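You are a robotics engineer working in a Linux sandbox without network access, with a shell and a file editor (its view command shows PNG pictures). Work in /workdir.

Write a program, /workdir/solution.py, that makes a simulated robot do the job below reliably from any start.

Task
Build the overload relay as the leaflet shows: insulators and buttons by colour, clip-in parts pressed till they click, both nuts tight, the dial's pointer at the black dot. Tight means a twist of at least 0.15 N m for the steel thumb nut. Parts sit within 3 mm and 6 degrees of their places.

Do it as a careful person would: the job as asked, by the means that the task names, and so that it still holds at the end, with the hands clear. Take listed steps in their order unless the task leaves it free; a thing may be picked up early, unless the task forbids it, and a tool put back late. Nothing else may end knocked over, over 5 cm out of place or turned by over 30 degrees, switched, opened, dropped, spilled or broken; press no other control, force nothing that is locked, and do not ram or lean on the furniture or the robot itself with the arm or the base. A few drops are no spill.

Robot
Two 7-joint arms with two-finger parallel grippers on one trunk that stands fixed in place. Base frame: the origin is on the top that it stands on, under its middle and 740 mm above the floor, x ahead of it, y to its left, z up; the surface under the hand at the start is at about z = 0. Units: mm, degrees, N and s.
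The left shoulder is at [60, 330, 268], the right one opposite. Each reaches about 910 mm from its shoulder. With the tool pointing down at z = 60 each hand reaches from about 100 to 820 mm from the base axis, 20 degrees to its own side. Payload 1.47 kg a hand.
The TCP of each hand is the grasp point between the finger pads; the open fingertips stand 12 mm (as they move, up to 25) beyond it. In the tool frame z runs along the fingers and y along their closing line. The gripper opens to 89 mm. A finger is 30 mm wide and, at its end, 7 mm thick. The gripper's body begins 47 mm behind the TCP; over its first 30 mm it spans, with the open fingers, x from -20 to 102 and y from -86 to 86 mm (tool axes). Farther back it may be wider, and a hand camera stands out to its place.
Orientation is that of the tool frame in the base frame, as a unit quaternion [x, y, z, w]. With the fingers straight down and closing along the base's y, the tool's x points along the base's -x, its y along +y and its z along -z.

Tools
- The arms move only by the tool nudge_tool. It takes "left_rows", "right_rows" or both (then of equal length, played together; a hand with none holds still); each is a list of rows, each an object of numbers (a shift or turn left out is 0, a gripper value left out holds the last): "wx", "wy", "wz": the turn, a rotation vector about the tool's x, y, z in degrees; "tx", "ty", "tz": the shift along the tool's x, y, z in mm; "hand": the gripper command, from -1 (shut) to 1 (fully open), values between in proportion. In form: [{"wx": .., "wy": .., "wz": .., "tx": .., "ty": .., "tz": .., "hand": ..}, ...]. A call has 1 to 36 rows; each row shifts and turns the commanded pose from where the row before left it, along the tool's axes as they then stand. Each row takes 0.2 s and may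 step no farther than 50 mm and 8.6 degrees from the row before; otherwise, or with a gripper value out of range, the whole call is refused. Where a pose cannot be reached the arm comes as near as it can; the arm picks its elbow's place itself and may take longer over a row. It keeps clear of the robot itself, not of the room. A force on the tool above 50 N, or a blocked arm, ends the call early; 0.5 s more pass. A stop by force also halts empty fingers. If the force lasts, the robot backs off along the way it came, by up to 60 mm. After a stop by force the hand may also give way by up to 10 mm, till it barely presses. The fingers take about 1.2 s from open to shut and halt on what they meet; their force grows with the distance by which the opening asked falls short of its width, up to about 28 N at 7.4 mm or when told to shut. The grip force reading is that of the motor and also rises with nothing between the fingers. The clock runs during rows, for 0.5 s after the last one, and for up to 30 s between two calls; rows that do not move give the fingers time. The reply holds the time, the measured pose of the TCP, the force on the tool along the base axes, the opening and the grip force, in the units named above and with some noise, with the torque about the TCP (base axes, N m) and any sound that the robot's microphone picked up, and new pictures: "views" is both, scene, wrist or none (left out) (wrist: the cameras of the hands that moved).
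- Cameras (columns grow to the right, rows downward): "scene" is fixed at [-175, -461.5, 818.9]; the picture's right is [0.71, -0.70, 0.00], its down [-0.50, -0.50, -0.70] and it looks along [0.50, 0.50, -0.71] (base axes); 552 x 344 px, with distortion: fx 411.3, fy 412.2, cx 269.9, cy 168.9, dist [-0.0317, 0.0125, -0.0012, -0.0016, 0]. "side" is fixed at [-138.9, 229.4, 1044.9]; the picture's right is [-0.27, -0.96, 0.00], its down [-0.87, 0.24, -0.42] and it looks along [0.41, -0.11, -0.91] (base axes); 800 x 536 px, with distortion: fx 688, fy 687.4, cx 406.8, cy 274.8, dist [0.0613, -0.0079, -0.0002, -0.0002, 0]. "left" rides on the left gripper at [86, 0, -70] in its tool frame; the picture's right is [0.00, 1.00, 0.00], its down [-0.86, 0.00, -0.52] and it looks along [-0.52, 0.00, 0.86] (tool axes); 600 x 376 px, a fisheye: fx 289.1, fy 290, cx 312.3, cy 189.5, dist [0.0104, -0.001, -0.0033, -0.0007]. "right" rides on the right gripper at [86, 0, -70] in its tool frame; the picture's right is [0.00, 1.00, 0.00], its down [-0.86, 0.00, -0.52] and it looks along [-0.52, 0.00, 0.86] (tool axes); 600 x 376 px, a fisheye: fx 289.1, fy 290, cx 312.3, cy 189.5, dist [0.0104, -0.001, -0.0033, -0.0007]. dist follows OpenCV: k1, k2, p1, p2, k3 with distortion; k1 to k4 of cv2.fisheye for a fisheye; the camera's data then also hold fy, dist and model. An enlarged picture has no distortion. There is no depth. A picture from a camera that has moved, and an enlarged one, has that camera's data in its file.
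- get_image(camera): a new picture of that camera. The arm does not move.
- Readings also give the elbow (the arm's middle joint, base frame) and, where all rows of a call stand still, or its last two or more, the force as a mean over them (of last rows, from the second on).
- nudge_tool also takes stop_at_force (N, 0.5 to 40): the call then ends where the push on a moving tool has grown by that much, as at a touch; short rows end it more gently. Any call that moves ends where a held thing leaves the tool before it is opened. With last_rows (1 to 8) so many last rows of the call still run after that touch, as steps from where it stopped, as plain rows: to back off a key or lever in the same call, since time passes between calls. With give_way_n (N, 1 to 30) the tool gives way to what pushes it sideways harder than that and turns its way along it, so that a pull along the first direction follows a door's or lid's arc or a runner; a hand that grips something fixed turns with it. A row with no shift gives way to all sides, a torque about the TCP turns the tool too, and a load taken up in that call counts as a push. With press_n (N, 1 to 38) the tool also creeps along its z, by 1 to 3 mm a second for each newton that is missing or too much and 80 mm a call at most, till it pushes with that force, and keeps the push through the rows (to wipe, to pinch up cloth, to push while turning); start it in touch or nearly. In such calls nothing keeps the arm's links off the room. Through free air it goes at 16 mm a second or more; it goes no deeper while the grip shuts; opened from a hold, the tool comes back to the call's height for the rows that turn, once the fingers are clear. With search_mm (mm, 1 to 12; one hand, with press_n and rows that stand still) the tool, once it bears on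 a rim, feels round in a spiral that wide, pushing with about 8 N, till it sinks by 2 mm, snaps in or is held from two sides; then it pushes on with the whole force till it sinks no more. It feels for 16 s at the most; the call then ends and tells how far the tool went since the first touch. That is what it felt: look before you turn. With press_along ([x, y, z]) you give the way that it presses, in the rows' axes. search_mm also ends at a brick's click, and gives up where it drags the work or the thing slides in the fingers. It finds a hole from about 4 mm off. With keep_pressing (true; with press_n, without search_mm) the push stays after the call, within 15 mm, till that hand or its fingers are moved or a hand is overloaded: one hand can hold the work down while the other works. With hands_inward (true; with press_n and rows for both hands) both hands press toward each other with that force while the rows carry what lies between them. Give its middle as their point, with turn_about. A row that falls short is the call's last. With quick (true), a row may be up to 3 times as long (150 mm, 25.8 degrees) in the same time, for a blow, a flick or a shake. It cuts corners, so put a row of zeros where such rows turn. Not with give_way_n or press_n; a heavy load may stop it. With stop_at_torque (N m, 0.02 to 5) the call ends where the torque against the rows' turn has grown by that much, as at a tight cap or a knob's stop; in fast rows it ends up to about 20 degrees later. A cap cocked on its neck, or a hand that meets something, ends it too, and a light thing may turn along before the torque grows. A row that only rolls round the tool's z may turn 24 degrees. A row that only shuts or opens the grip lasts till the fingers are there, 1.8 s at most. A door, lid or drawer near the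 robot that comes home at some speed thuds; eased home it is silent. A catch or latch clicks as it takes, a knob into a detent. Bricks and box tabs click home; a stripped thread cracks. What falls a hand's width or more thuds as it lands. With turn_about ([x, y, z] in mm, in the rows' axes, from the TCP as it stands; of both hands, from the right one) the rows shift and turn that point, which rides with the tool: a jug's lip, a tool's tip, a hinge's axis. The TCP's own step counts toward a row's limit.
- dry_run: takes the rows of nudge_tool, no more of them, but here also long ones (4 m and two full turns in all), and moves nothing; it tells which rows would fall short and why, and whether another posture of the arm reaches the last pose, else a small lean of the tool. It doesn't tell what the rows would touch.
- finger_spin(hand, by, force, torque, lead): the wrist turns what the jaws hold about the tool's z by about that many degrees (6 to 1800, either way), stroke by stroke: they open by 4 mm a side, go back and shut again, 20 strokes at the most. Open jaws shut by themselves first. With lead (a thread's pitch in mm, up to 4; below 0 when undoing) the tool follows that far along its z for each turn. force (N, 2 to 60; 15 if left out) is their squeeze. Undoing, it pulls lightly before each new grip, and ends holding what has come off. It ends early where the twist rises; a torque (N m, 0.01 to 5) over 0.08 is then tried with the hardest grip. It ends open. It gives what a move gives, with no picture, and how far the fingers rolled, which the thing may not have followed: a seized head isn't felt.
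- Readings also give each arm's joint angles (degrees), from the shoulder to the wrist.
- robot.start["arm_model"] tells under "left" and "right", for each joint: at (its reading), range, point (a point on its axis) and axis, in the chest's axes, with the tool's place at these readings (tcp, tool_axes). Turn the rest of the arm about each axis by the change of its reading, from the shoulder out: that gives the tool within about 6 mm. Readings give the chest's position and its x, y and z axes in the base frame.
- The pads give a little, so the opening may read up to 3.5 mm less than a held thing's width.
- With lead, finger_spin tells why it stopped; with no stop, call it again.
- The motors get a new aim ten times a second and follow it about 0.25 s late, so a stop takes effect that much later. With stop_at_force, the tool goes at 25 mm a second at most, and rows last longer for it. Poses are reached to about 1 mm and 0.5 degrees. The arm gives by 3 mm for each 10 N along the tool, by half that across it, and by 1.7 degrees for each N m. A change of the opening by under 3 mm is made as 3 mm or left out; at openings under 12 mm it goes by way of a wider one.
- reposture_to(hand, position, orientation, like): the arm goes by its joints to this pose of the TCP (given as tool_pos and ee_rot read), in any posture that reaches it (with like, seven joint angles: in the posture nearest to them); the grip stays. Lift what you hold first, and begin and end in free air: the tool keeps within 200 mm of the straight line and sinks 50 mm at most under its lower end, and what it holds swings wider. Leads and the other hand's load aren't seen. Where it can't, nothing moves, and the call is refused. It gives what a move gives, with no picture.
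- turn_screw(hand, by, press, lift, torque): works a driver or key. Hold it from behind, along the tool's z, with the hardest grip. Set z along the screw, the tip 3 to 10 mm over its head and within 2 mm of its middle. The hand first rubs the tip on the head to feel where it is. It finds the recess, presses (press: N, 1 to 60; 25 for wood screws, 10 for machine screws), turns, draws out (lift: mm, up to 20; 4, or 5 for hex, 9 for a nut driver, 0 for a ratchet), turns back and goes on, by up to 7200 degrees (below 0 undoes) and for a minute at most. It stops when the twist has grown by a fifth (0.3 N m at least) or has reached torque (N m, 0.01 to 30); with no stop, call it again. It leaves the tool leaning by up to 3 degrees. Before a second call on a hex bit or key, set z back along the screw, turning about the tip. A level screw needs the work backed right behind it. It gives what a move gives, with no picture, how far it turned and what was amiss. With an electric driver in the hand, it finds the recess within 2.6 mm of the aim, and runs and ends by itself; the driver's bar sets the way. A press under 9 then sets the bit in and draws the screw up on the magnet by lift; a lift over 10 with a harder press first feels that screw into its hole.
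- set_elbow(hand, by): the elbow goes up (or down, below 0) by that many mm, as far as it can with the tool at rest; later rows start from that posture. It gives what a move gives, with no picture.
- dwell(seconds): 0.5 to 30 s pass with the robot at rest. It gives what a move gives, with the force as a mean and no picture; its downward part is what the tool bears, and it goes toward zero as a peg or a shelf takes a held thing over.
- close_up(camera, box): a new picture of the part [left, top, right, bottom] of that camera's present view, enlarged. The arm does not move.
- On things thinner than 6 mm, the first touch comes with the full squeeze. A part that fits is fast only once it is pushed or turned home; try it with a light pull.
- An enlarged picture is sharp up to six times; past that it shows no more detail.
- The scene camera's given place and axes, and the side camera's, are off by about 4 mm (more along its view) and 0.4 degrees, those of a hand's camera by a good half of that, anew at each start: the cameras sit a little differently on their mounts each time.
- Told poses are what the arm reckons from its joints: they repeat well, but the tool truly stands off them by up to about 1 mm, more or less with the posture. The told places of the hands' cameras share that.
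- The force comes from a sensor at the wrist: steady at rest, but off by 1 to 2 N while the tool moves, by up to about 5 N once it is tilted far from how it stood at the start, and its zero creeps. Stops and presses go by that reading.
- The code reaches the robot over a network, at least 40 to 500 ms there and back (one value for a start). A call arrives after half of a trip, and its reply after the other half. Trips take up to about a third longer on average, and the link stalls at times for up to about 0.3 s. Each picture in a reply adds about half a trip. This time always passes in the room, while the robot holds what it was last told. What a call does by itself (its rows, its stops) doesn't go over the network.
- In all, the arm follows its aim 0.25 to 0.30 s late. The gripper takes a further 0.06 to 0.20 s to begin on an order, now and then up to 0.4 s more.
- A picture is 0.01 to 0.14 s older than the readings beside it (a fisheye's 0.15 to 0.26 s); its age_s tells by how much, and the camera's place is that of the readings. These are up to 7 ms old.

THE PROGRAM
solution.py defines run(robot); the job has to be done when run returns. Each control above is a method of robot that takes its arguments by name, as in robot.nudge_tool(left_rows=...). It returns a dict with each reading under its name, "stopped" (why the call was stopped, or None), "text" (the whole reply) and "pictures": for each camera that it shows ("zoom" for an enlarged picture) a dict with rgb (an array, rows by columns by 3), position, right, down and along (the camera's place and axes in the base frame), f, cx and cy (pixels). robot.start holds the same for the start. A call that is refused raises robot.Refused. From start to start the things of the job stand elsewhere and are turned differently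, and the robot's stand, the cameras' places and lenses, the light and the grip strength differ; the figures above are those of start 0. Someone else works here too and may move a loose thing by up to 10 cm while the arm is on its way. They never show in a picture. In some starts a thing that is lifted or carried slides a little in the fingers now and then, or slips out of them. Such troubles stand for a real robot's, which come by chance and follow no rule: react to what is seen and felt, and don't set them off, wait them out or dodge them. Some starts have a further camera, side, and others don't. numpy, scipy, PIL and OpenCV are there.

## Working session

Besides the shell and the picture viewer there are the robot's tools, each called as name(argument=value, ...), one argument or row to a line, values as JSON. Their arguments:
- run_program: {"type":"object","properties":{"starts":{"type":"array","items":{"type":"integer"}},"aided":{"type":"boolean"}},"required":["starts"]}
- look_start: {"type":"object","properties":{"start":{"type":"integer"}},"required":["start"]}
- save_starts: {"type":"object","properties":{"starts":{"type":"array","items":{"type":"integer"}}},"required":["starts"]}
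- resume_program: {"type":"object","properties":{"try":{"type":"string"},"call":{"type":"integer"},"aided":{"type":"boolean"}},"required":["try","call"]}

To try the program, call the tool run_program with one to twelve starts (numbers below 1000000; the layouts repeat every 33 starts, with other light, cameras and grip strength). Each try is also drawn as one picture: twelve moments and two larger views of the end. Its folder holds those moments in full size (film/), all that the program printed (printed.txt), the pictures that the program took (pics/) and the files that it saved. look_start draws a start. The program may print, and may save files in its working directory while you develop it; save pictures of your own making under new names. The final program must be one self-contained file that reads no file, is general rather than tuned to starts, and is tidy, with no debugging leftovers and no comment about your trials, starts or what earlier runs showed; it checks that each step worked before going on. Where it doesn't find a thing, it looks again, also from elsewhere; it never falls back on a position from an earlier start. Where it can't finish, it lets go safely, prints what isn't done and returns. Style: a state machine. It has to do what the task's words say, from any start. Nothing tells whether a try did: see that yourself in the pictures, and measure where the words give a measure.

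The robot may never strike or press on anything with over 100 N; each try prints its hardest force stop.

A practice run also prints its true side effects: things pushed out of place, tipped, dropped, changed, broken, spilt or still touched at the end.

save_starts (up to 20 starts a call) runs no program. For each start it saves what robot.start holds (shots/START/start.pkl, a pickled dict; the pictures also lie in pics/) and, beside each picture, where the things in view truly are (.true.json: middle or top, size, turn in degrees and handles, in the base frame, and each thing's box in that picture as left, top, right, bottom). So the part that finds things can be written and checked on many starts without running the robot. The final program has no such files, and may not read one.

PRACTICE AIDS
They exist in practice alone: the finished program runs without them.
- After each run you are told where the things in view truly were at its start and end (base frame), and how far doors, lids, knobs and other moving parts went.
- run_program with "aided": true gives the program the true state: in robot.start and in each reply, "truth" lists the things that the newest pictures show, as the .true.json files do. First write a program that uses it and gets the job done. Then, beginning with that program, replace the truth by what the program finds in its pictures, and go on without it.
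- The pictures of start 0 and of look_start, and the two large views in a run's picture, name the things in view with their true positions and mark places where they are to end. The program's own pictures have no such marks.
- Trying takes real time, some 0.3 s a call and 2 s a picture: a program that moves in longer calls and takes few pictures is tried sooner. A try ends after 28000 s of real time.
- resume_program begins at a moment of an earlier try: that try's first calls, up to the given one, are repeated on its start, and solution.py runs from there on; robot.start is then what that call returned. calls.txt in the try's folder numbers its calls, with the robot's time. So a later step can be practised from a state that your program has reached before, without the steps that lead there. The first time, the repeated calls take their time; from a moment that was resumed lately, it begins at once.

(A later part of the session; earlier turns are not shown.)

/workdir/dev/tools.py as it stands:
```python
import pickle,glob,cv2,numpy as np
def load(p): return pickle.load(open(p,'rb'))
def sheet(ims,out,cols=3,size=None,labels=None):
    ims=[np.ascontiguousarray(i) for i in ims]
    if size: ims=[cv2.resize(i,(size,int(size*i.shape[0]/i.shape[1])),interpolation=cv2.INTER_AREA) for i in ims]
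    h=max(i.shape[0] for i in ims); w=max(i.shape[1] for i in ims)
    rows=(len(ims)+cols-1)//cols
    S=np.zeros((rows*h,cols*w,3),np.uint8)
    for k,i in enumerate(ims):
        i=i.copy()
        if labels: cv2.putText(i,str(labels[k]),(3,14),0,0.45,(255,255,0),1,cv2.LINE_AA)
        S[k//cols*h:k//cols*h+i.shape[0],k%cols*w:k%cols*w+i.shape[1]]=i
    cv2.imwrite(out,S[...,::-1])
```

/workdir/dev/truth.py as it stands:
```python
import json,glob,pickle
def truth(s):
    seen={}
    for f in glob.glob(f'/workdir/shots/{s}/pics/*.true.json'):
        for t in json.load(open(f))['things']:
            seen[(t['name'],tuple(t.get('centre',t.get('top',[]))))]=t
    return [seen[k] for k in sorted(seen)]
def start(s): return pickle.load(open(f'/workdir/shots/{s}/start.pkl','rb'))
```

```bash
cd /workdir/dev; grep move ../runs/005_start0/printed.txt | sed 's/F \[.*\] t/t/' | cut -c1-150; python3 -c "
from tools import *
R='../runs/005_start0/'
for n,k,c,sz in [('heatA_left',8,4,450),('barr_left',6,3,450),('bar_left',5,3,450),('pins_right',6,3,450),('pin_right',4,4,450),('cover_right',6,3,500)]:
    sheet([load(R+f'{n}{i}.pkl')['rgb'] for i in range(k)],f'/tmp/{n}.png',c,sz)
sheet([load(R+f'{n}.pkl')['rgb'] for n in ['nut_right0','nut_right1','ins_right0','g1','g2','h']],'/tmp/misc.png',3,550)
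"
```

```text
move right [ 400 -350  300] err [-0.6 -0.1 -0.1] 0.26 t 1.6 q [71.7, -53.7, -49.7, 127.9, -38.0, 92.5, -145.4]
move left [317.9 128.  146.3] err [ 0.5 -0.4 -0.1] 0.29 t 3.4 q [81.6, 1.1, -53.3, 130.1, 15.0, 76.9, -159.0]
move left [250.1 128.  146.9] err [-0.4  0.1  0.1] 0.47 t 6.8 q [73.4, -37.2, -27.0, 160.6, -20.1, 55.0, -116.9]
move left [185.3 128.  146.8] err [-0.4  0.   0. ] 0.28 t 9.8 q [75.3, -53.0, -1.3, 173.8, -25.0, 56.2, -91.9]
move left [275.7 120.7 150.7] err [0.4 0.6 0. ] 0.14 t 13.7 q [65.6, -30.5, -28.1, 156.4, -4.9, 51.8, -90.8]
move left [283.  163.1 136.3] err [-1.   0.3 -0.2] 0.36 t 17.6 q [47.8, -47.9, -35.4, 174.4, 4.2, 36.9, -73.1]
move left [283.   95.1 146.9] err [-0.6 -0.1  0.8] 0.26 t 20.9 q [52.9, -22.4, -6.5, 153.0, -3.0, 49.3, -41.2]
move left [283.   30.3 146.8] err [-0.3  0.8  0.1] 0.26 t 24.8 q [55.8, 0.9, 3.4, 128.6, -11.0, 68.2, -25.0]
move left [290.3 120.7 150.7] err [ 0.9 -0.1 -0.2] 0.2 t 28.7 q [46.2, -33.7, -4.8, 163.6, -3.1, 40.0, -0.9]
move left [248.1 128.  146.3] err [-0.4 -0.5  0.2] 0.27 t 33.3 q [38.0, -53.5, 33.9, 176.4, 0.4, 37.3, 62.7]
move left [321.1 128.  155.4] err [-0.3  0.  -0.1] 0.49 t 36.6 q [28.4, -21.7, 9.4, 150.8, 4.1, 51.2, 34.7]
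move left [283.   92.4 216. ] err [0.  0.1 0.7] 0.4 t 41.5 q [51.7, -34.4, -8.6, 151.6, 2.8, 55.2, -47.3]
move left [274.  133.2 150.7] err [-0.5 -0.4 -0.6] 0.27 t 47.2 q [76.3, -25.6, -33.9, 149.7, -12.6, 62.5, -157.0]
move left [325.9 274.   85.3] err [0.4 1.7 0.4] 0.29 t 50.6 q [66.4, 1.6, -58.3, 141.4, 5.9, 67.8, -175.8]
move left [268.4 274.   90.6] err [-0.3 -0.5  0.1] 0.24 t 54.4 q [47.8, -69.0, -48.2, 181.3, -57.3, 61.7, -127.3]
move left [279.2 255.3  90.6] err [-0.  -0.2  0.3] 0.24 t 58.5 q [54.9, -42.9, -34.3, 172.3, -42.3, 53.5, -63.3]
move left [308.  305.1  85.3] err [ 0.7  0.2 -0.6] 0.41 t 62.3 q [62.0, -48.1, -80.5, 155.9, -26.5, 59.7, -106.4]
move left [308.7 263.2  90.6] err [-0.8 -0.1  0.1] 0.29 t 67.5 q [43.7, -23.5, -28.8, 160.8, -16.9, 51.1, 0.0]
move left [258.9 292.   85.3] err [ 23.4 -12.7   2.7] 18.42 t 71.4 q [39.0, -62.8, -50.4, 181.0, -53.7, 50.8, 11.6]
move left [295.4 278.5  93.1] err [-0.2  0.5  0.2] 0.12 t 75.6 q [42.6, -40.9, -37.1, 170.6, -31.7, 48.8, 75.0]
move left [293.  256.9 110.2] err [ 0.4 -0.3 -0.8] 0.32 t 81.1 q [66.2, -56.0, -54.3, 166.6, -48.1, 64.2, -26.0]
move left [402.5 420.  121.3] err [ 0.2 -0.4  0.3] 0.3 t 86.2 q [97.3, -67.7, -86.9, 116.8, -52.0, 108.0, -145.2]
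move left [332.3 420.  121.6] err [0.2 0.3 0.6] 0.27 t 89.8 q [48.5, -89.7, -67.9, 162.7, -74.0, 87.5, -147.9]
move left [342.5 395.5 121.6] err [ 0.1  0.  -0. ] 0.27 t 93.5 q [57.9, -76.1, -64.5, 161.6, -71.9, 84.0, -92.5]
move left [367.  385.3 121.6] err [ 0.7 -0.3 -0. ] 0.56 t 97.2 q [69.0, -60.3, -67.4, 152.4, -64.5, 80.4, -45.3]
move left [367.  455.5 121.3] err [-0.9 -0.1 -0.7] 0.54 t 100.9 q [56.1, -83.4, -82.2, 136.9, -50.0, 83.7, -78.1]
move left [384.4 420.  126.2] err [ 0.  -0.2  0.8] 0.28 t 105.8 q [56.6, -47.4, -69.3, 148.4, -50.1, 63.9, 23.7]
move left [346.7 539.  122.3] err [ 0.7 -0.6 -0.3] 0.0 t 109.6 q [44.0, -53.1, -75.0, 144.5, -56.2, 68.4, 6.9]
move left [319.  574.5 100.3] err [-0.7  0.2 -0.2] 0.25 t 115.3 q [49.2, -82.7, -85.6, 125.0, -51.5, 92.6, -95.0]
move left [319.  504.3 100.6] err [-0.6  0.7 -0. ] 0.34 t 118.9 q [44.9, -70.3, -71.7, 156.5, -75.1, 82.6, -66.2]
move left [354.5 539.  100.3] err [0.2 0.3 0.1] 0.15 t 124.2 q [81.0, -71.3, -87.0, 119.0, -61.8, 111.7, -159.1]
move left [284.3 539.  100.6] err [ 0.3 -0.6  0.4] 0.44 t 127.7 q [28.7, -95.7, -75.2, 158.5, -80.0, 91.0, -172.6]
move left [400 450 300] err [-1.2  1.4 -0.5] 0.4 t 132.2 q [70.2, -64.4, -53.6, 123.2, -47.8, 101.9, -153.2]
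move right [317.9 128.  146.3] err [ 1.4 -1.2  0.6] 0.2 t 136.6 q [72.1, 33.0, -28.1, 89.5, 35.7, 86.1, -145.7]
move right [250.1 128.  146.9] err [-0.6  0.8 -1.2] 0.54 t 140.6 q [98.2, 12.3, -31.9, 118.2, 7.8, 51.6, -117.7]
move right [275.7 120.7 150.7] err [ 0.1  0.3 -0.6] 0.34 t 144.3 q [87.4, 19.3, -27.1, 106.2, 12.5, 66.6, -170.4]
move right [283.  163.1 136.3] err [1.7 0.2 1.4] 0.49 t 148.2 q [36.4, 65.3, 71.1, 63.0, -56.9, 115.6, -175.1]
move right [283.   95.1 146.9] err [0.3 0.3 0.1] 0.3 t 151.6 q [-11.2, 60.6, 93.9, 116.6, -61.7, 80.5, -166.2]
move right [283.   30.3 146.8] err [-1.1 -0.2  0. ] 0.42 t 155.1 q [-41.7, 71.2, 102.3, 143.1, -73.9, 62.8, -166.6]
move right [290.3 120.7 150.7] err [ -4.6 -60.2  -3.3] 36.17 t 158.1 q [-20.9, 92.8, 108.4, 130.0, -83.5, 95.7, -175.5]
move right [248.1 128.  146.3] err [ 36.9 -67.2   1.8] 82.19 t 161.0 q [-15.8, 104.0, 113.7, 129.7, -90.1, 107.6, -175.4]
move right [283.   92.4 216. ] err [ 0.1 -0.2 -0.5] 0.34 t 164.2 q [5.9, 83.0, 114.3, 99.4, -74.2, 121.9, -158.7]
move right [274.  133.2 150.7] err [ 0.5 -0.3  0.3] 0.49 t 169.7 q [-3.7, 87.0, 105.0, 109.0, -75.3, 96.2, -42.2]
move right [274.9 -67.  156.3] err [ 0.5  0.3 -0.8] 0.51 t 173.3 q [-36.0, 98.8, 108.6, 125.6, -54.7, 107.6, -80.8]
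move right [175.4 -67.  144. ] err [-0.1 -0.8  0.2] 0.29 t 176.9 q [-28.9, 80.4, 119.5, 156.8, -70.9, 101.9, -50.3]
move right [ 240.  -153.3  164.8] err [-0.4  0.6  0.1] 0.5 t 181.8 q [-69.7, 110.2, 121.9, 163.7, -65.3, 103.0, -175.6]
move right [240.  -32.1 156.3] err [-0.1 -0.2  0.4] 0.34 t 185.5 q [-8.0, 64.4, 98.3, 118.1, -52.6, 113.2, -157.3]
move right [272.9 -67.  156.9] err [-20.   21.1   0. ] 57.77 t 189.0 q [5.3, 116.9, 129.8, 126.7, -81.4, 155.3, -175.2]
move right [ 240.  -115.4  182.6] err [ 0.  -0.2 -0.6] 0.16 t 192.7 q [-30.4, 111.1, 128.9, 147.4, -67.6, 128.1, -152.7]
move right [176.6 -95.5 136.1] err [-0.3 -0.4  0.3] 0.19 t 197.7 q [-53.3, 70.8, 132.5, 172.2, -70.6, 82.0, -74.6]
move right [237.6 -67.  136.2] err [-1.  -0.2 -0.4] 0.23 t 201.9 q [-48.1, 66.5, 112.0, 149.7, -59.7, 80.1, -76.2]
move right [315.7 -89.1 149. ] err [-30.8   8.5  -3.8] 61.42 t 207.2 q [-39.0, 117.7, 118.5, 143.8, -78.4, 118.3, -175.2]
move right [255.  -99.9 161.9] err [ 0.5 -0.5 -0.1] 0.16 t 210.3 q [-38.7, 101.0, 120.2, 147.4, -69.9, 115.1, -159.7]
move right [419.4 -97.4 136.3] err [-0.3 -0.1  0.6] 0.38 t 213.7 q [-18.6, 83.4, 101.7, 99.1, -70.0, 128.9, -157.2]
move right [ 378.8 -180.6  127.1] err [ 1.1  1.1 -1. ] 0.22 t 218.2 q [-74.4, 105.9, 108.3, 151.5, -84.9, 98.1, -168.4]
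move right [ 455.6 -154.2  127.1] err [-70.5 -23.   -0.2] 82.97 t 221.9 q [-68.4, 117.7, 111.6, 149.1, -88.7, 109.7, -175.4]
move right [ 416.2 -104.1  138.3] err [-31.9 -71.9 -10.3] 173.02 t 224.5 q [-68.2, 117.6, 111.8, 149.2, -88.5, 109.7, -175.2]
move right [ 372.4 -113.6  136.3] err [ 11.3 -60.5  -7.8] 91.1 t 227.3 q [-66.8, 117.6, 112.4, 148.7, -88.4, 110.8, -175.5]
move right [ 377.9 -138.5  138.3] err [ 0.4 -0.1 -0.5] 0.54 t 231.3 q [-53.2, 90.6, 110.2, 137.5, -75.3, 104.1, -113.6]
move right [ 246.9 -320.    82.3] err [1.2 0.  0.4] 0.36 t 235.7 q [-94.0, 96.3, 99.6, 150.0, -57.3, 115.2, -115.5]
move right [ 211.  -348.6   85.4] err [17.4 13.9 -1.7] 45.6 t 239.9 q [-114.4, 112.8, 106.8, 167.8, -67.1, 120.3, -170.9]
move right [ 239.6 -320.    85.4] err [-10.7 -13.   -0.6] 123.33 t 243.6 q [-111.3, 117.9, 107.0, 167.2, -67.9, 125.2, -175.5]
move right [323.   23.5 108.3] err [-0.6  0.1 -0.1] 0.54 t 247.9 q [2.2, 75.6, 91.9, 99.7, -68.1, 118.8, -166.2]
move right [342.5 -23.3 121.8] err [-15.5  35.7 -10.8] 51.09 t 251.0 q [-0.8, 98.1, 109.8, 108.5, -86.5, 134.3, -175.4]
move right [ 400 -350  300] err [-30.9 149.3 -78.7] 11.05 t 255.9 q [-24.2, 115.0, 143.5, 128.6, -75.1, 156.0, -175.3]
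```

View /tmp/heatA_left.png

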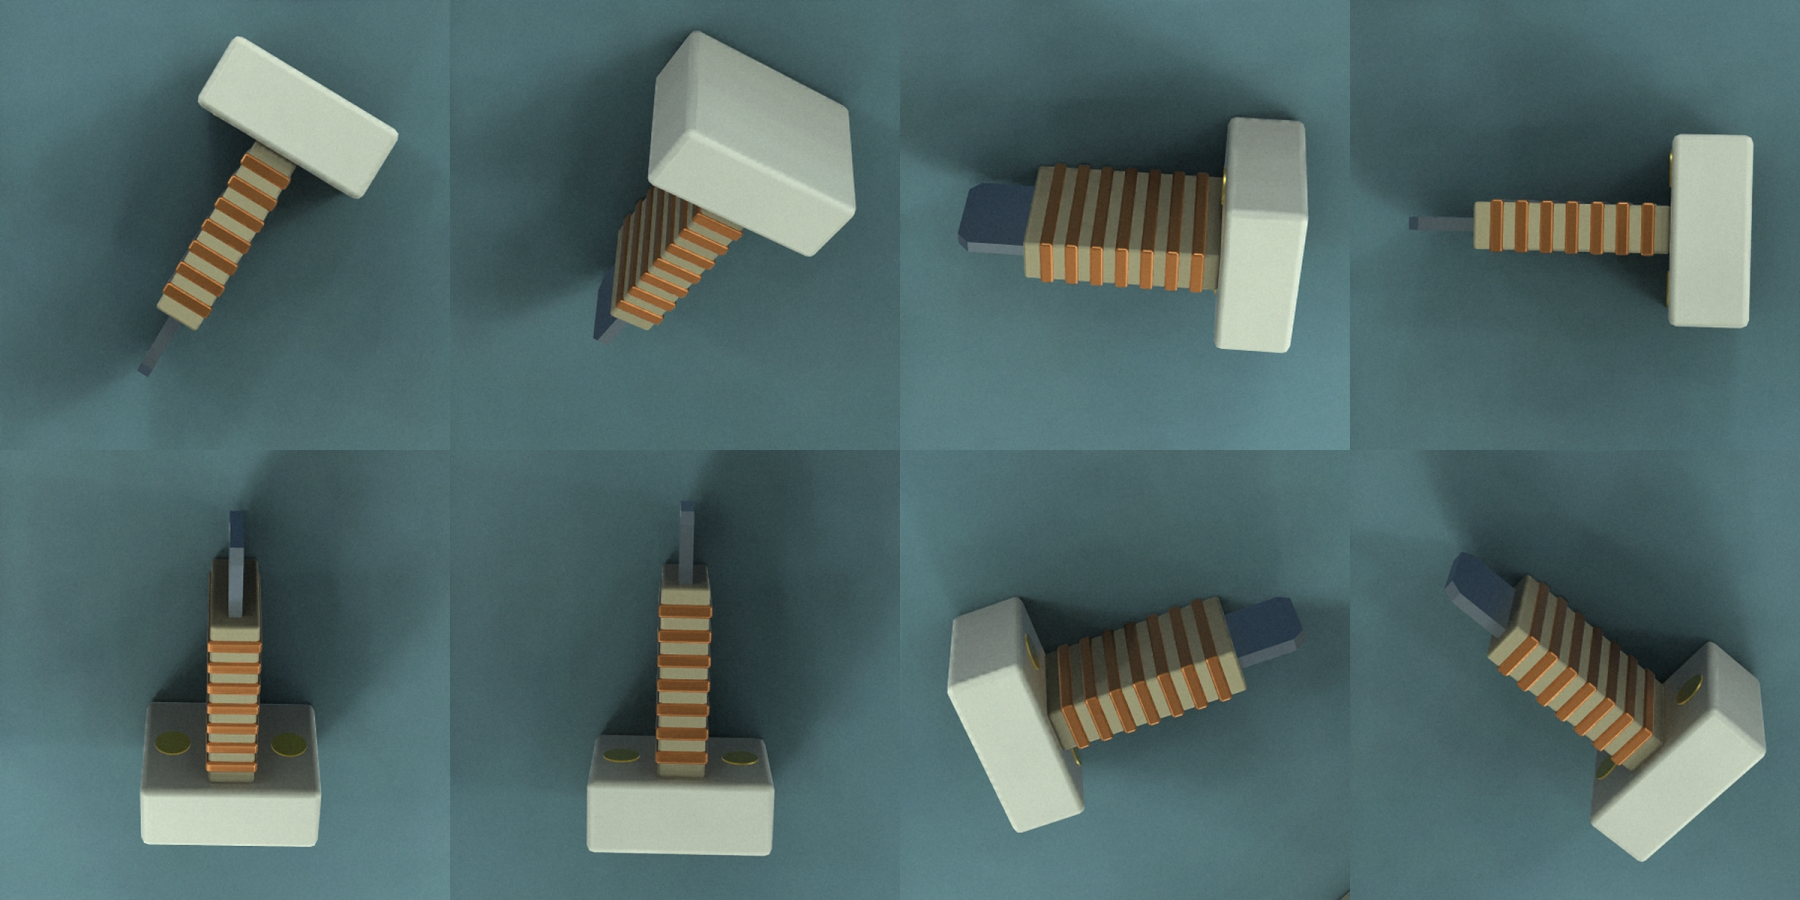

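View /tmp/barr_left.png

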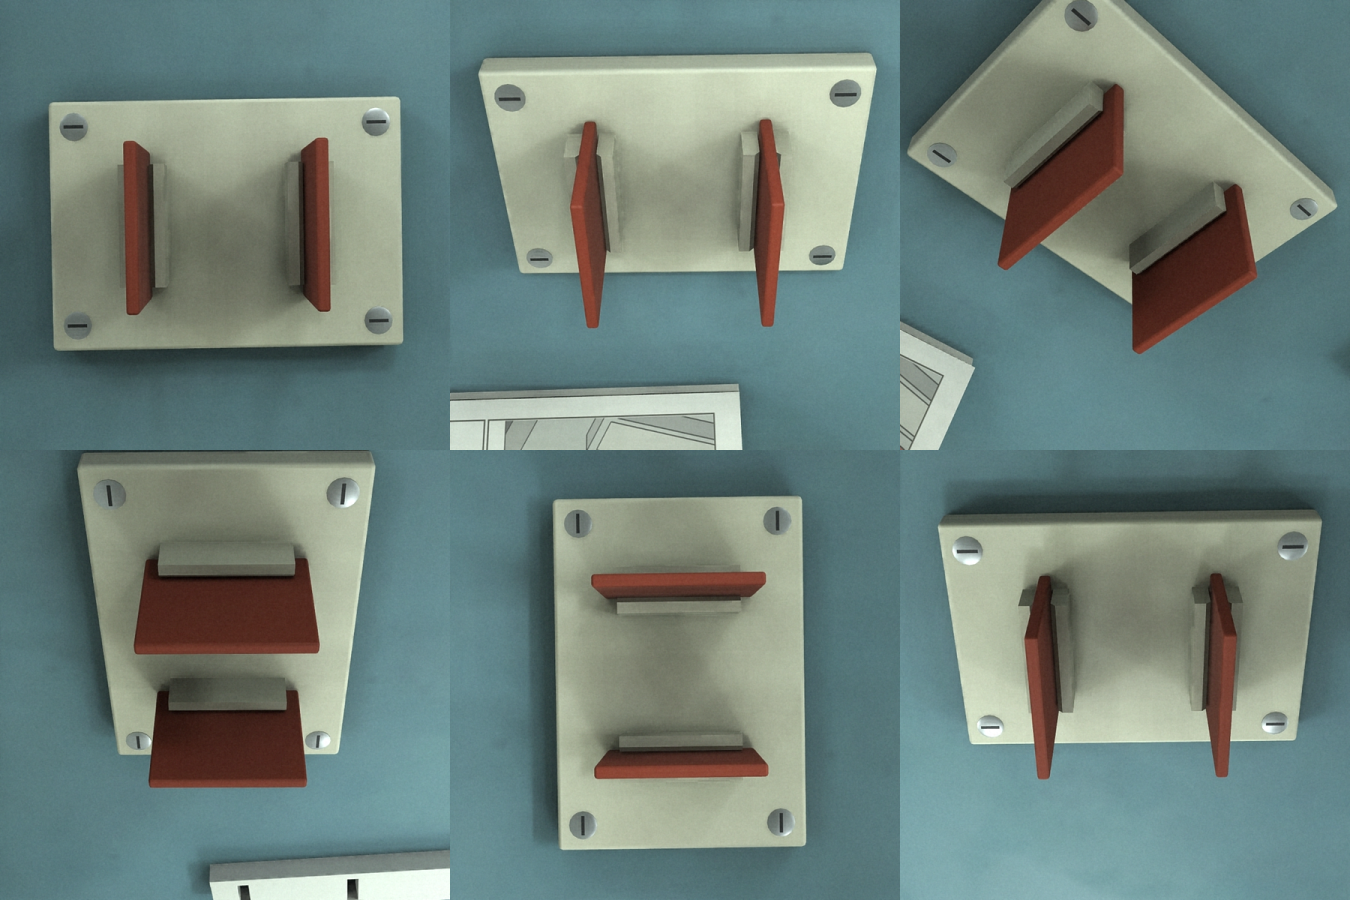

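View /tmp/bar_left.png

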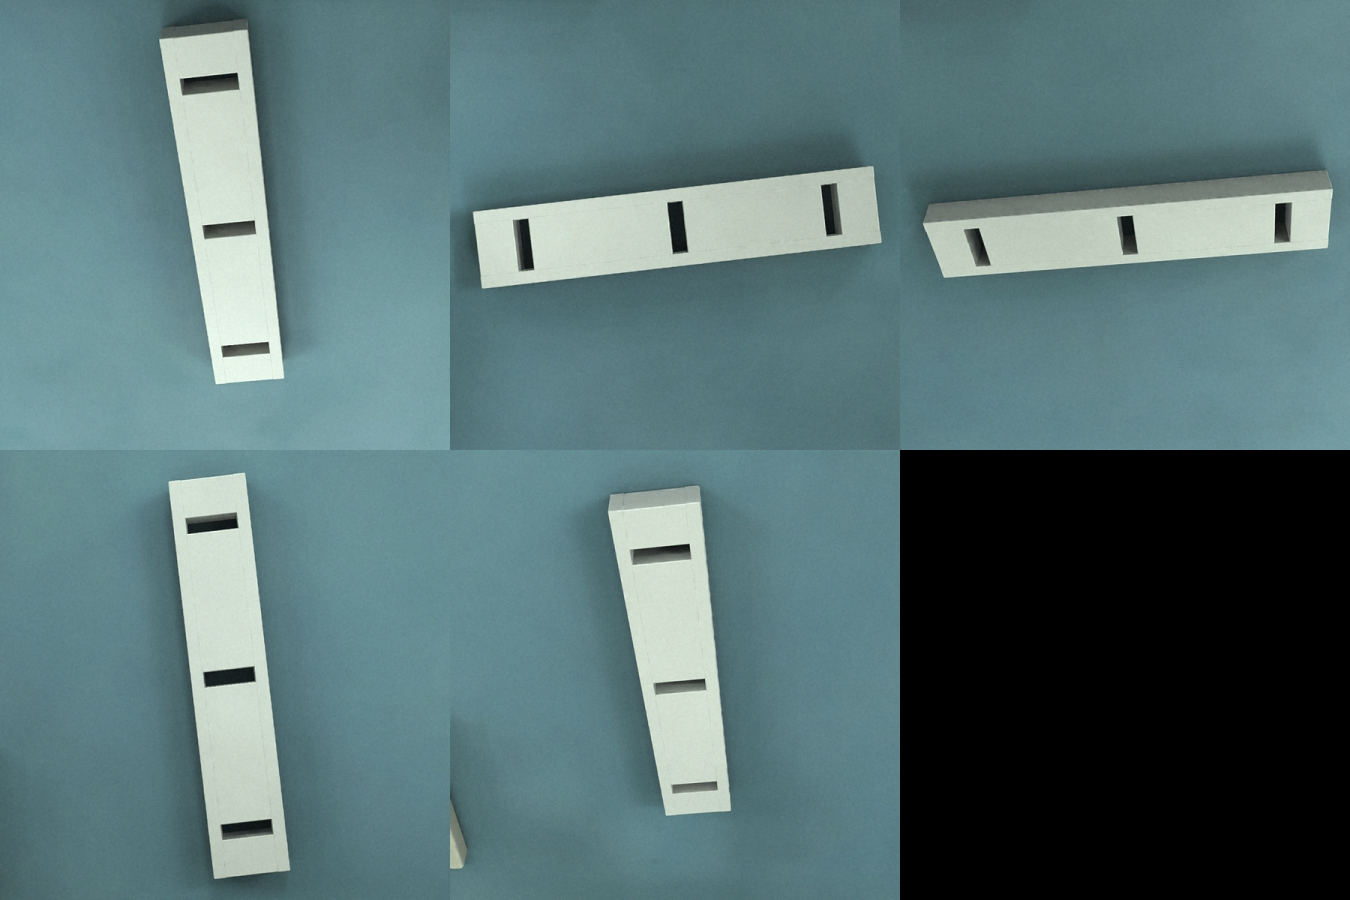

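View /tmp/pins_right.png

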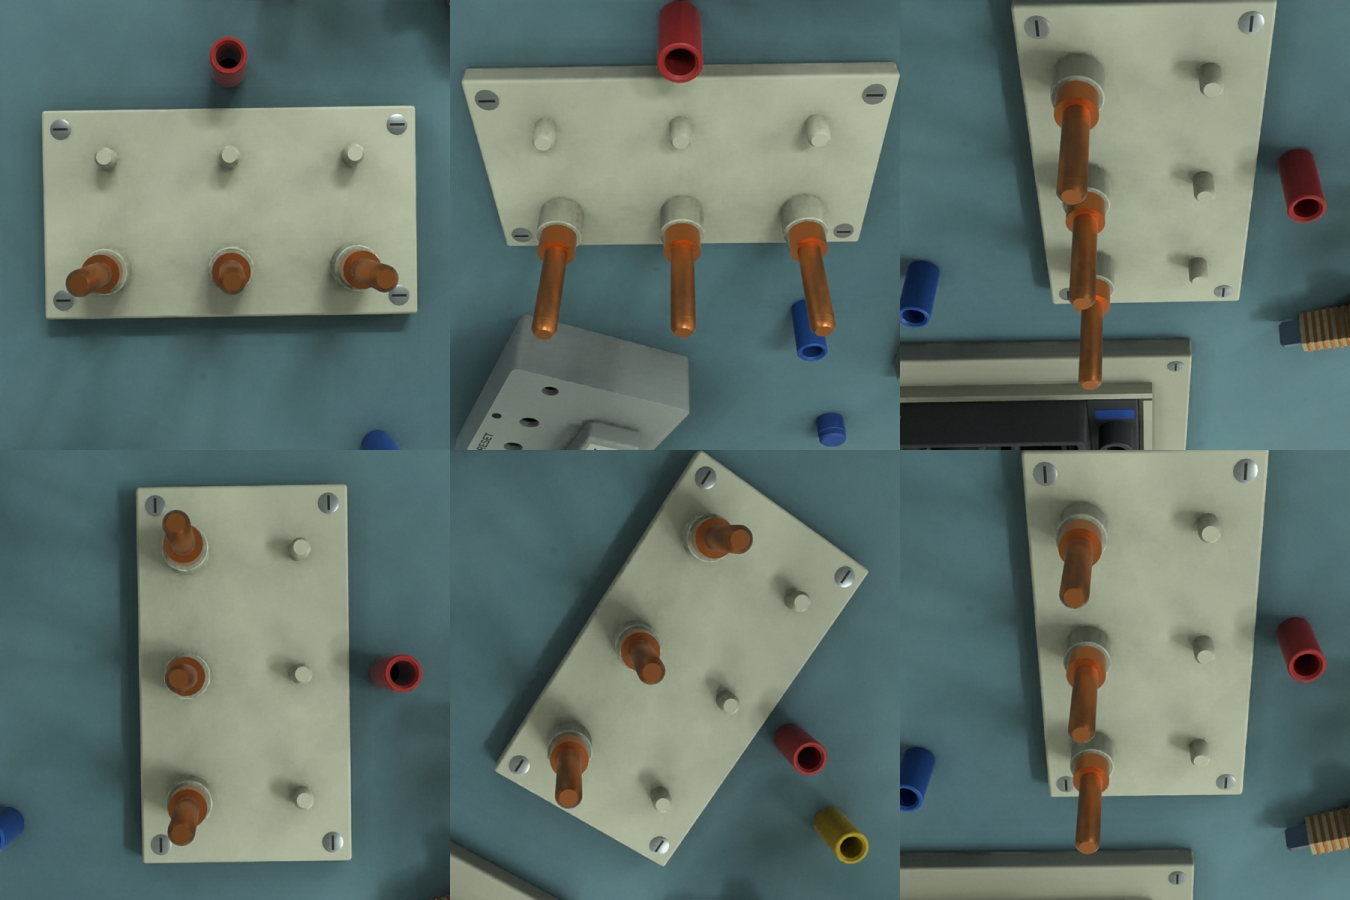

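View /tmp/cover_right.png

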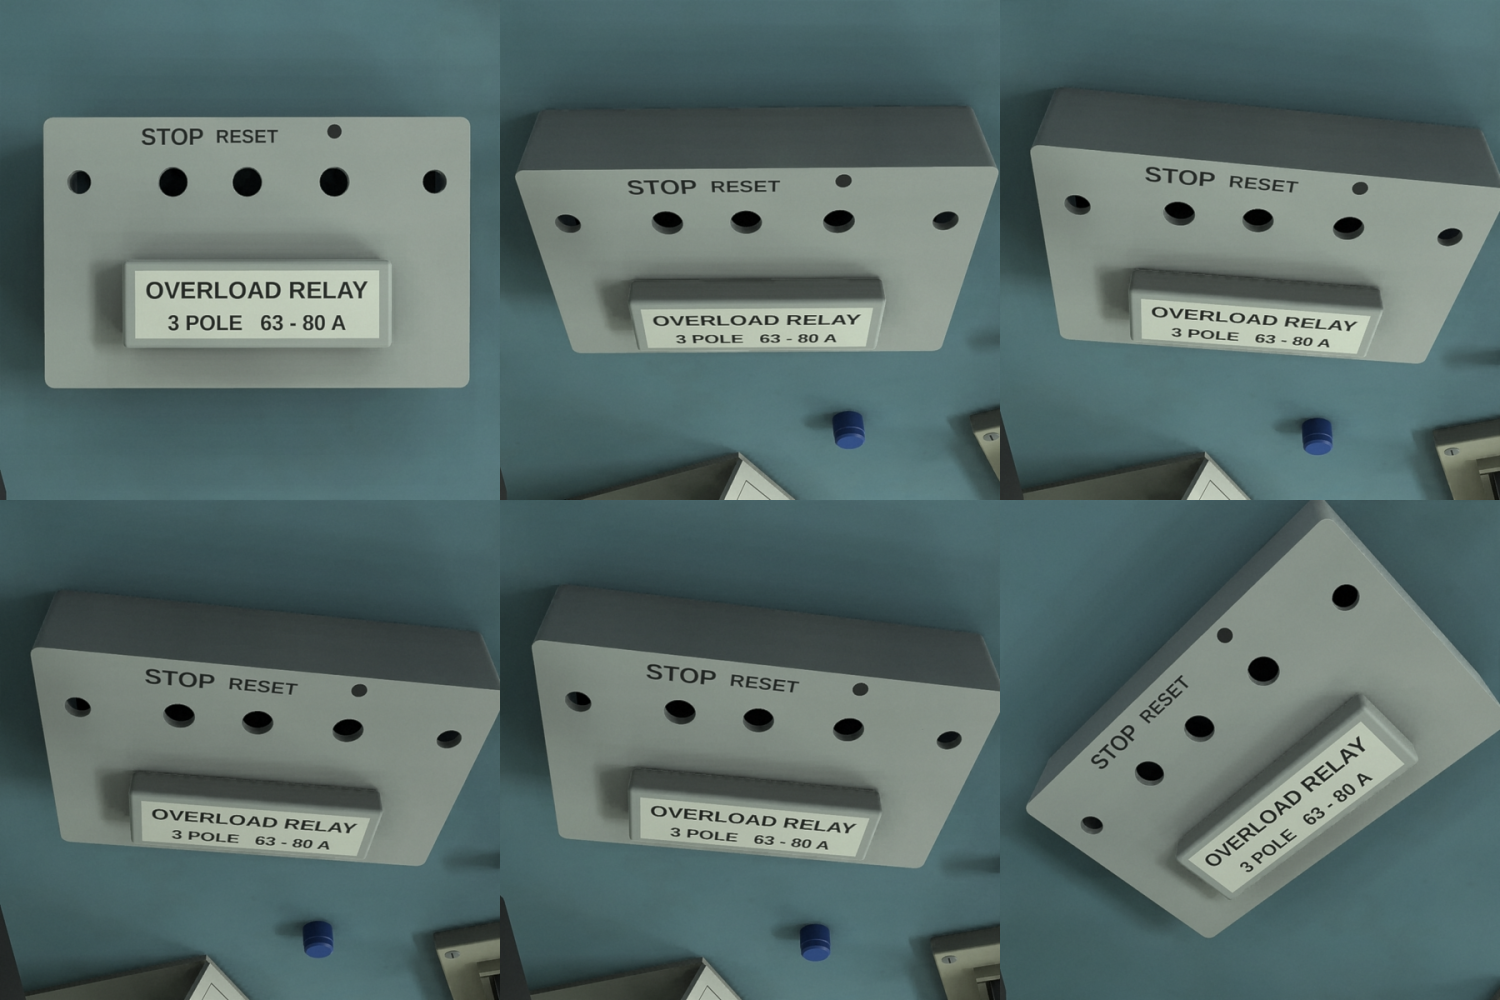

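View /tmp/misc.png

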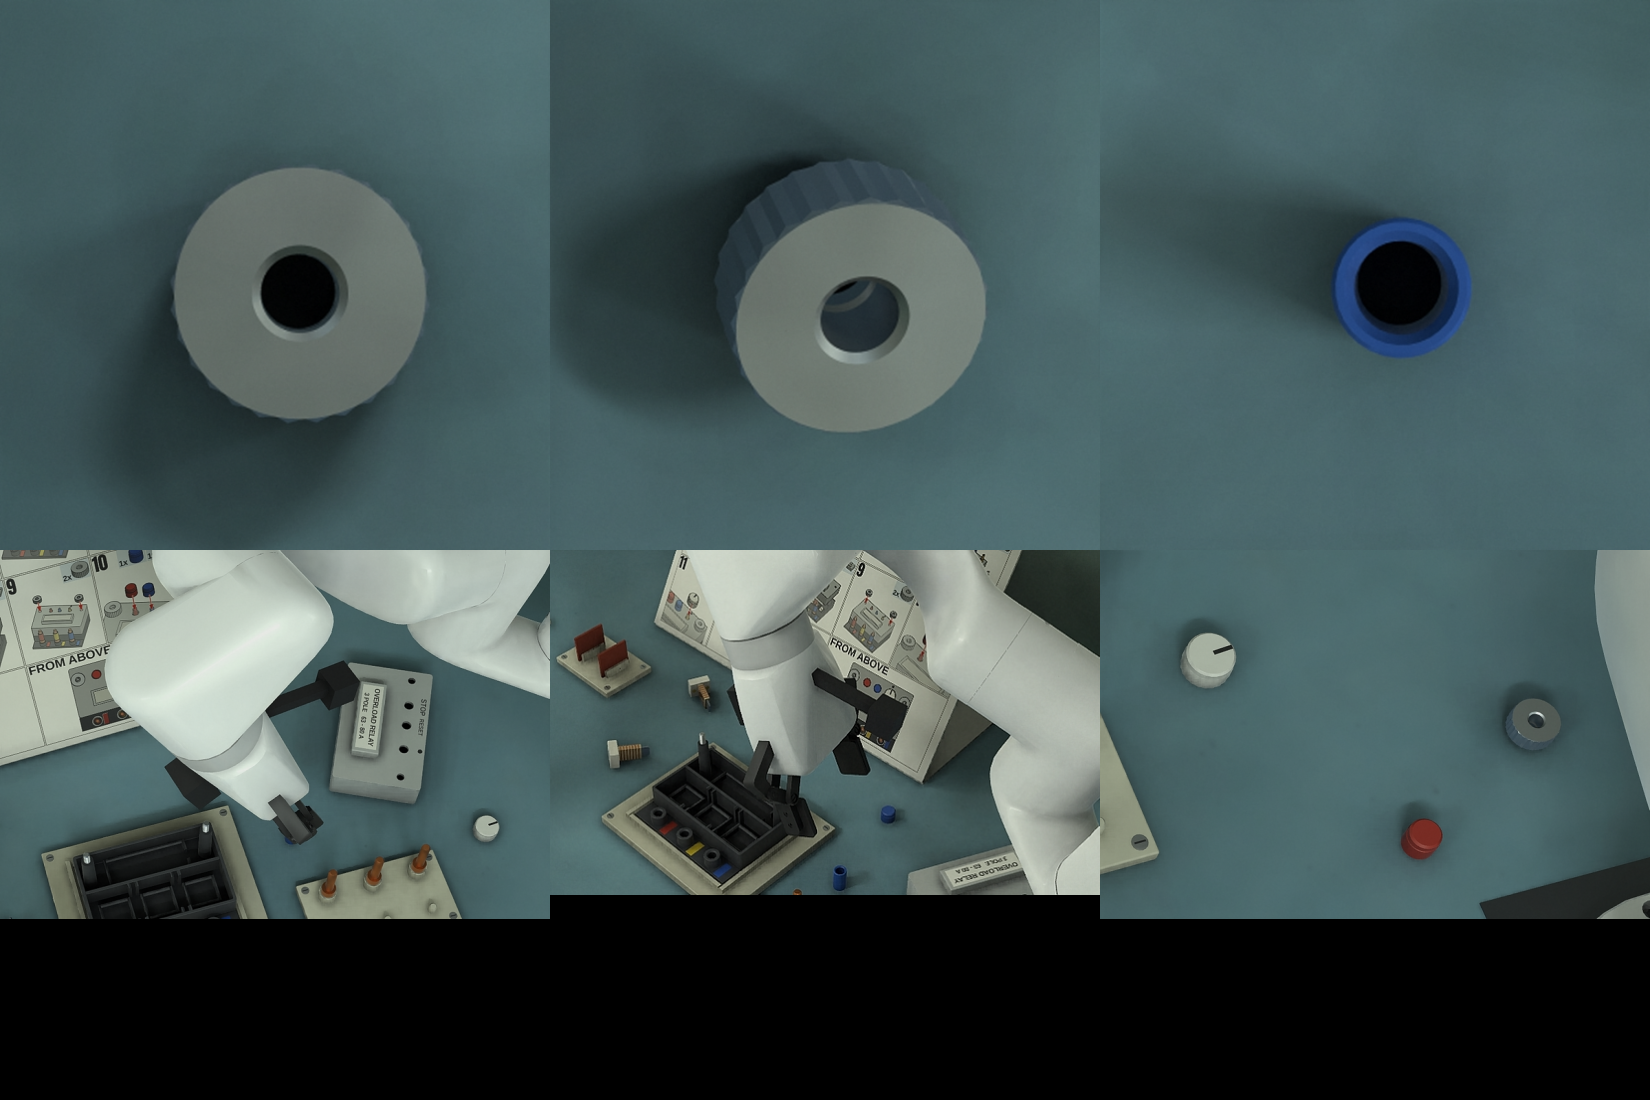

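```bash
cd /workdir/dev
python3 -c "
from tools import *
from truth import *
sheet([start(s)['pictures']['side']['rgb'] for s in [2,3,4,6,8,11,14,20,23,25,30,34]],'/tmp/a.png',4,480,[2,3,4,6,8,11,14,20,23,25,30,34])
R='../runs/005_start0/'
g=lambda i:(255*(i/255.)**0.55).astype(np.uint8)
sheet([g(load(R+f'fix_left{i}.pkl')['rgb']) for i in [0,2,6,9]],'/tmp/b.png',2,700)
"
```

```text
(no output)
```

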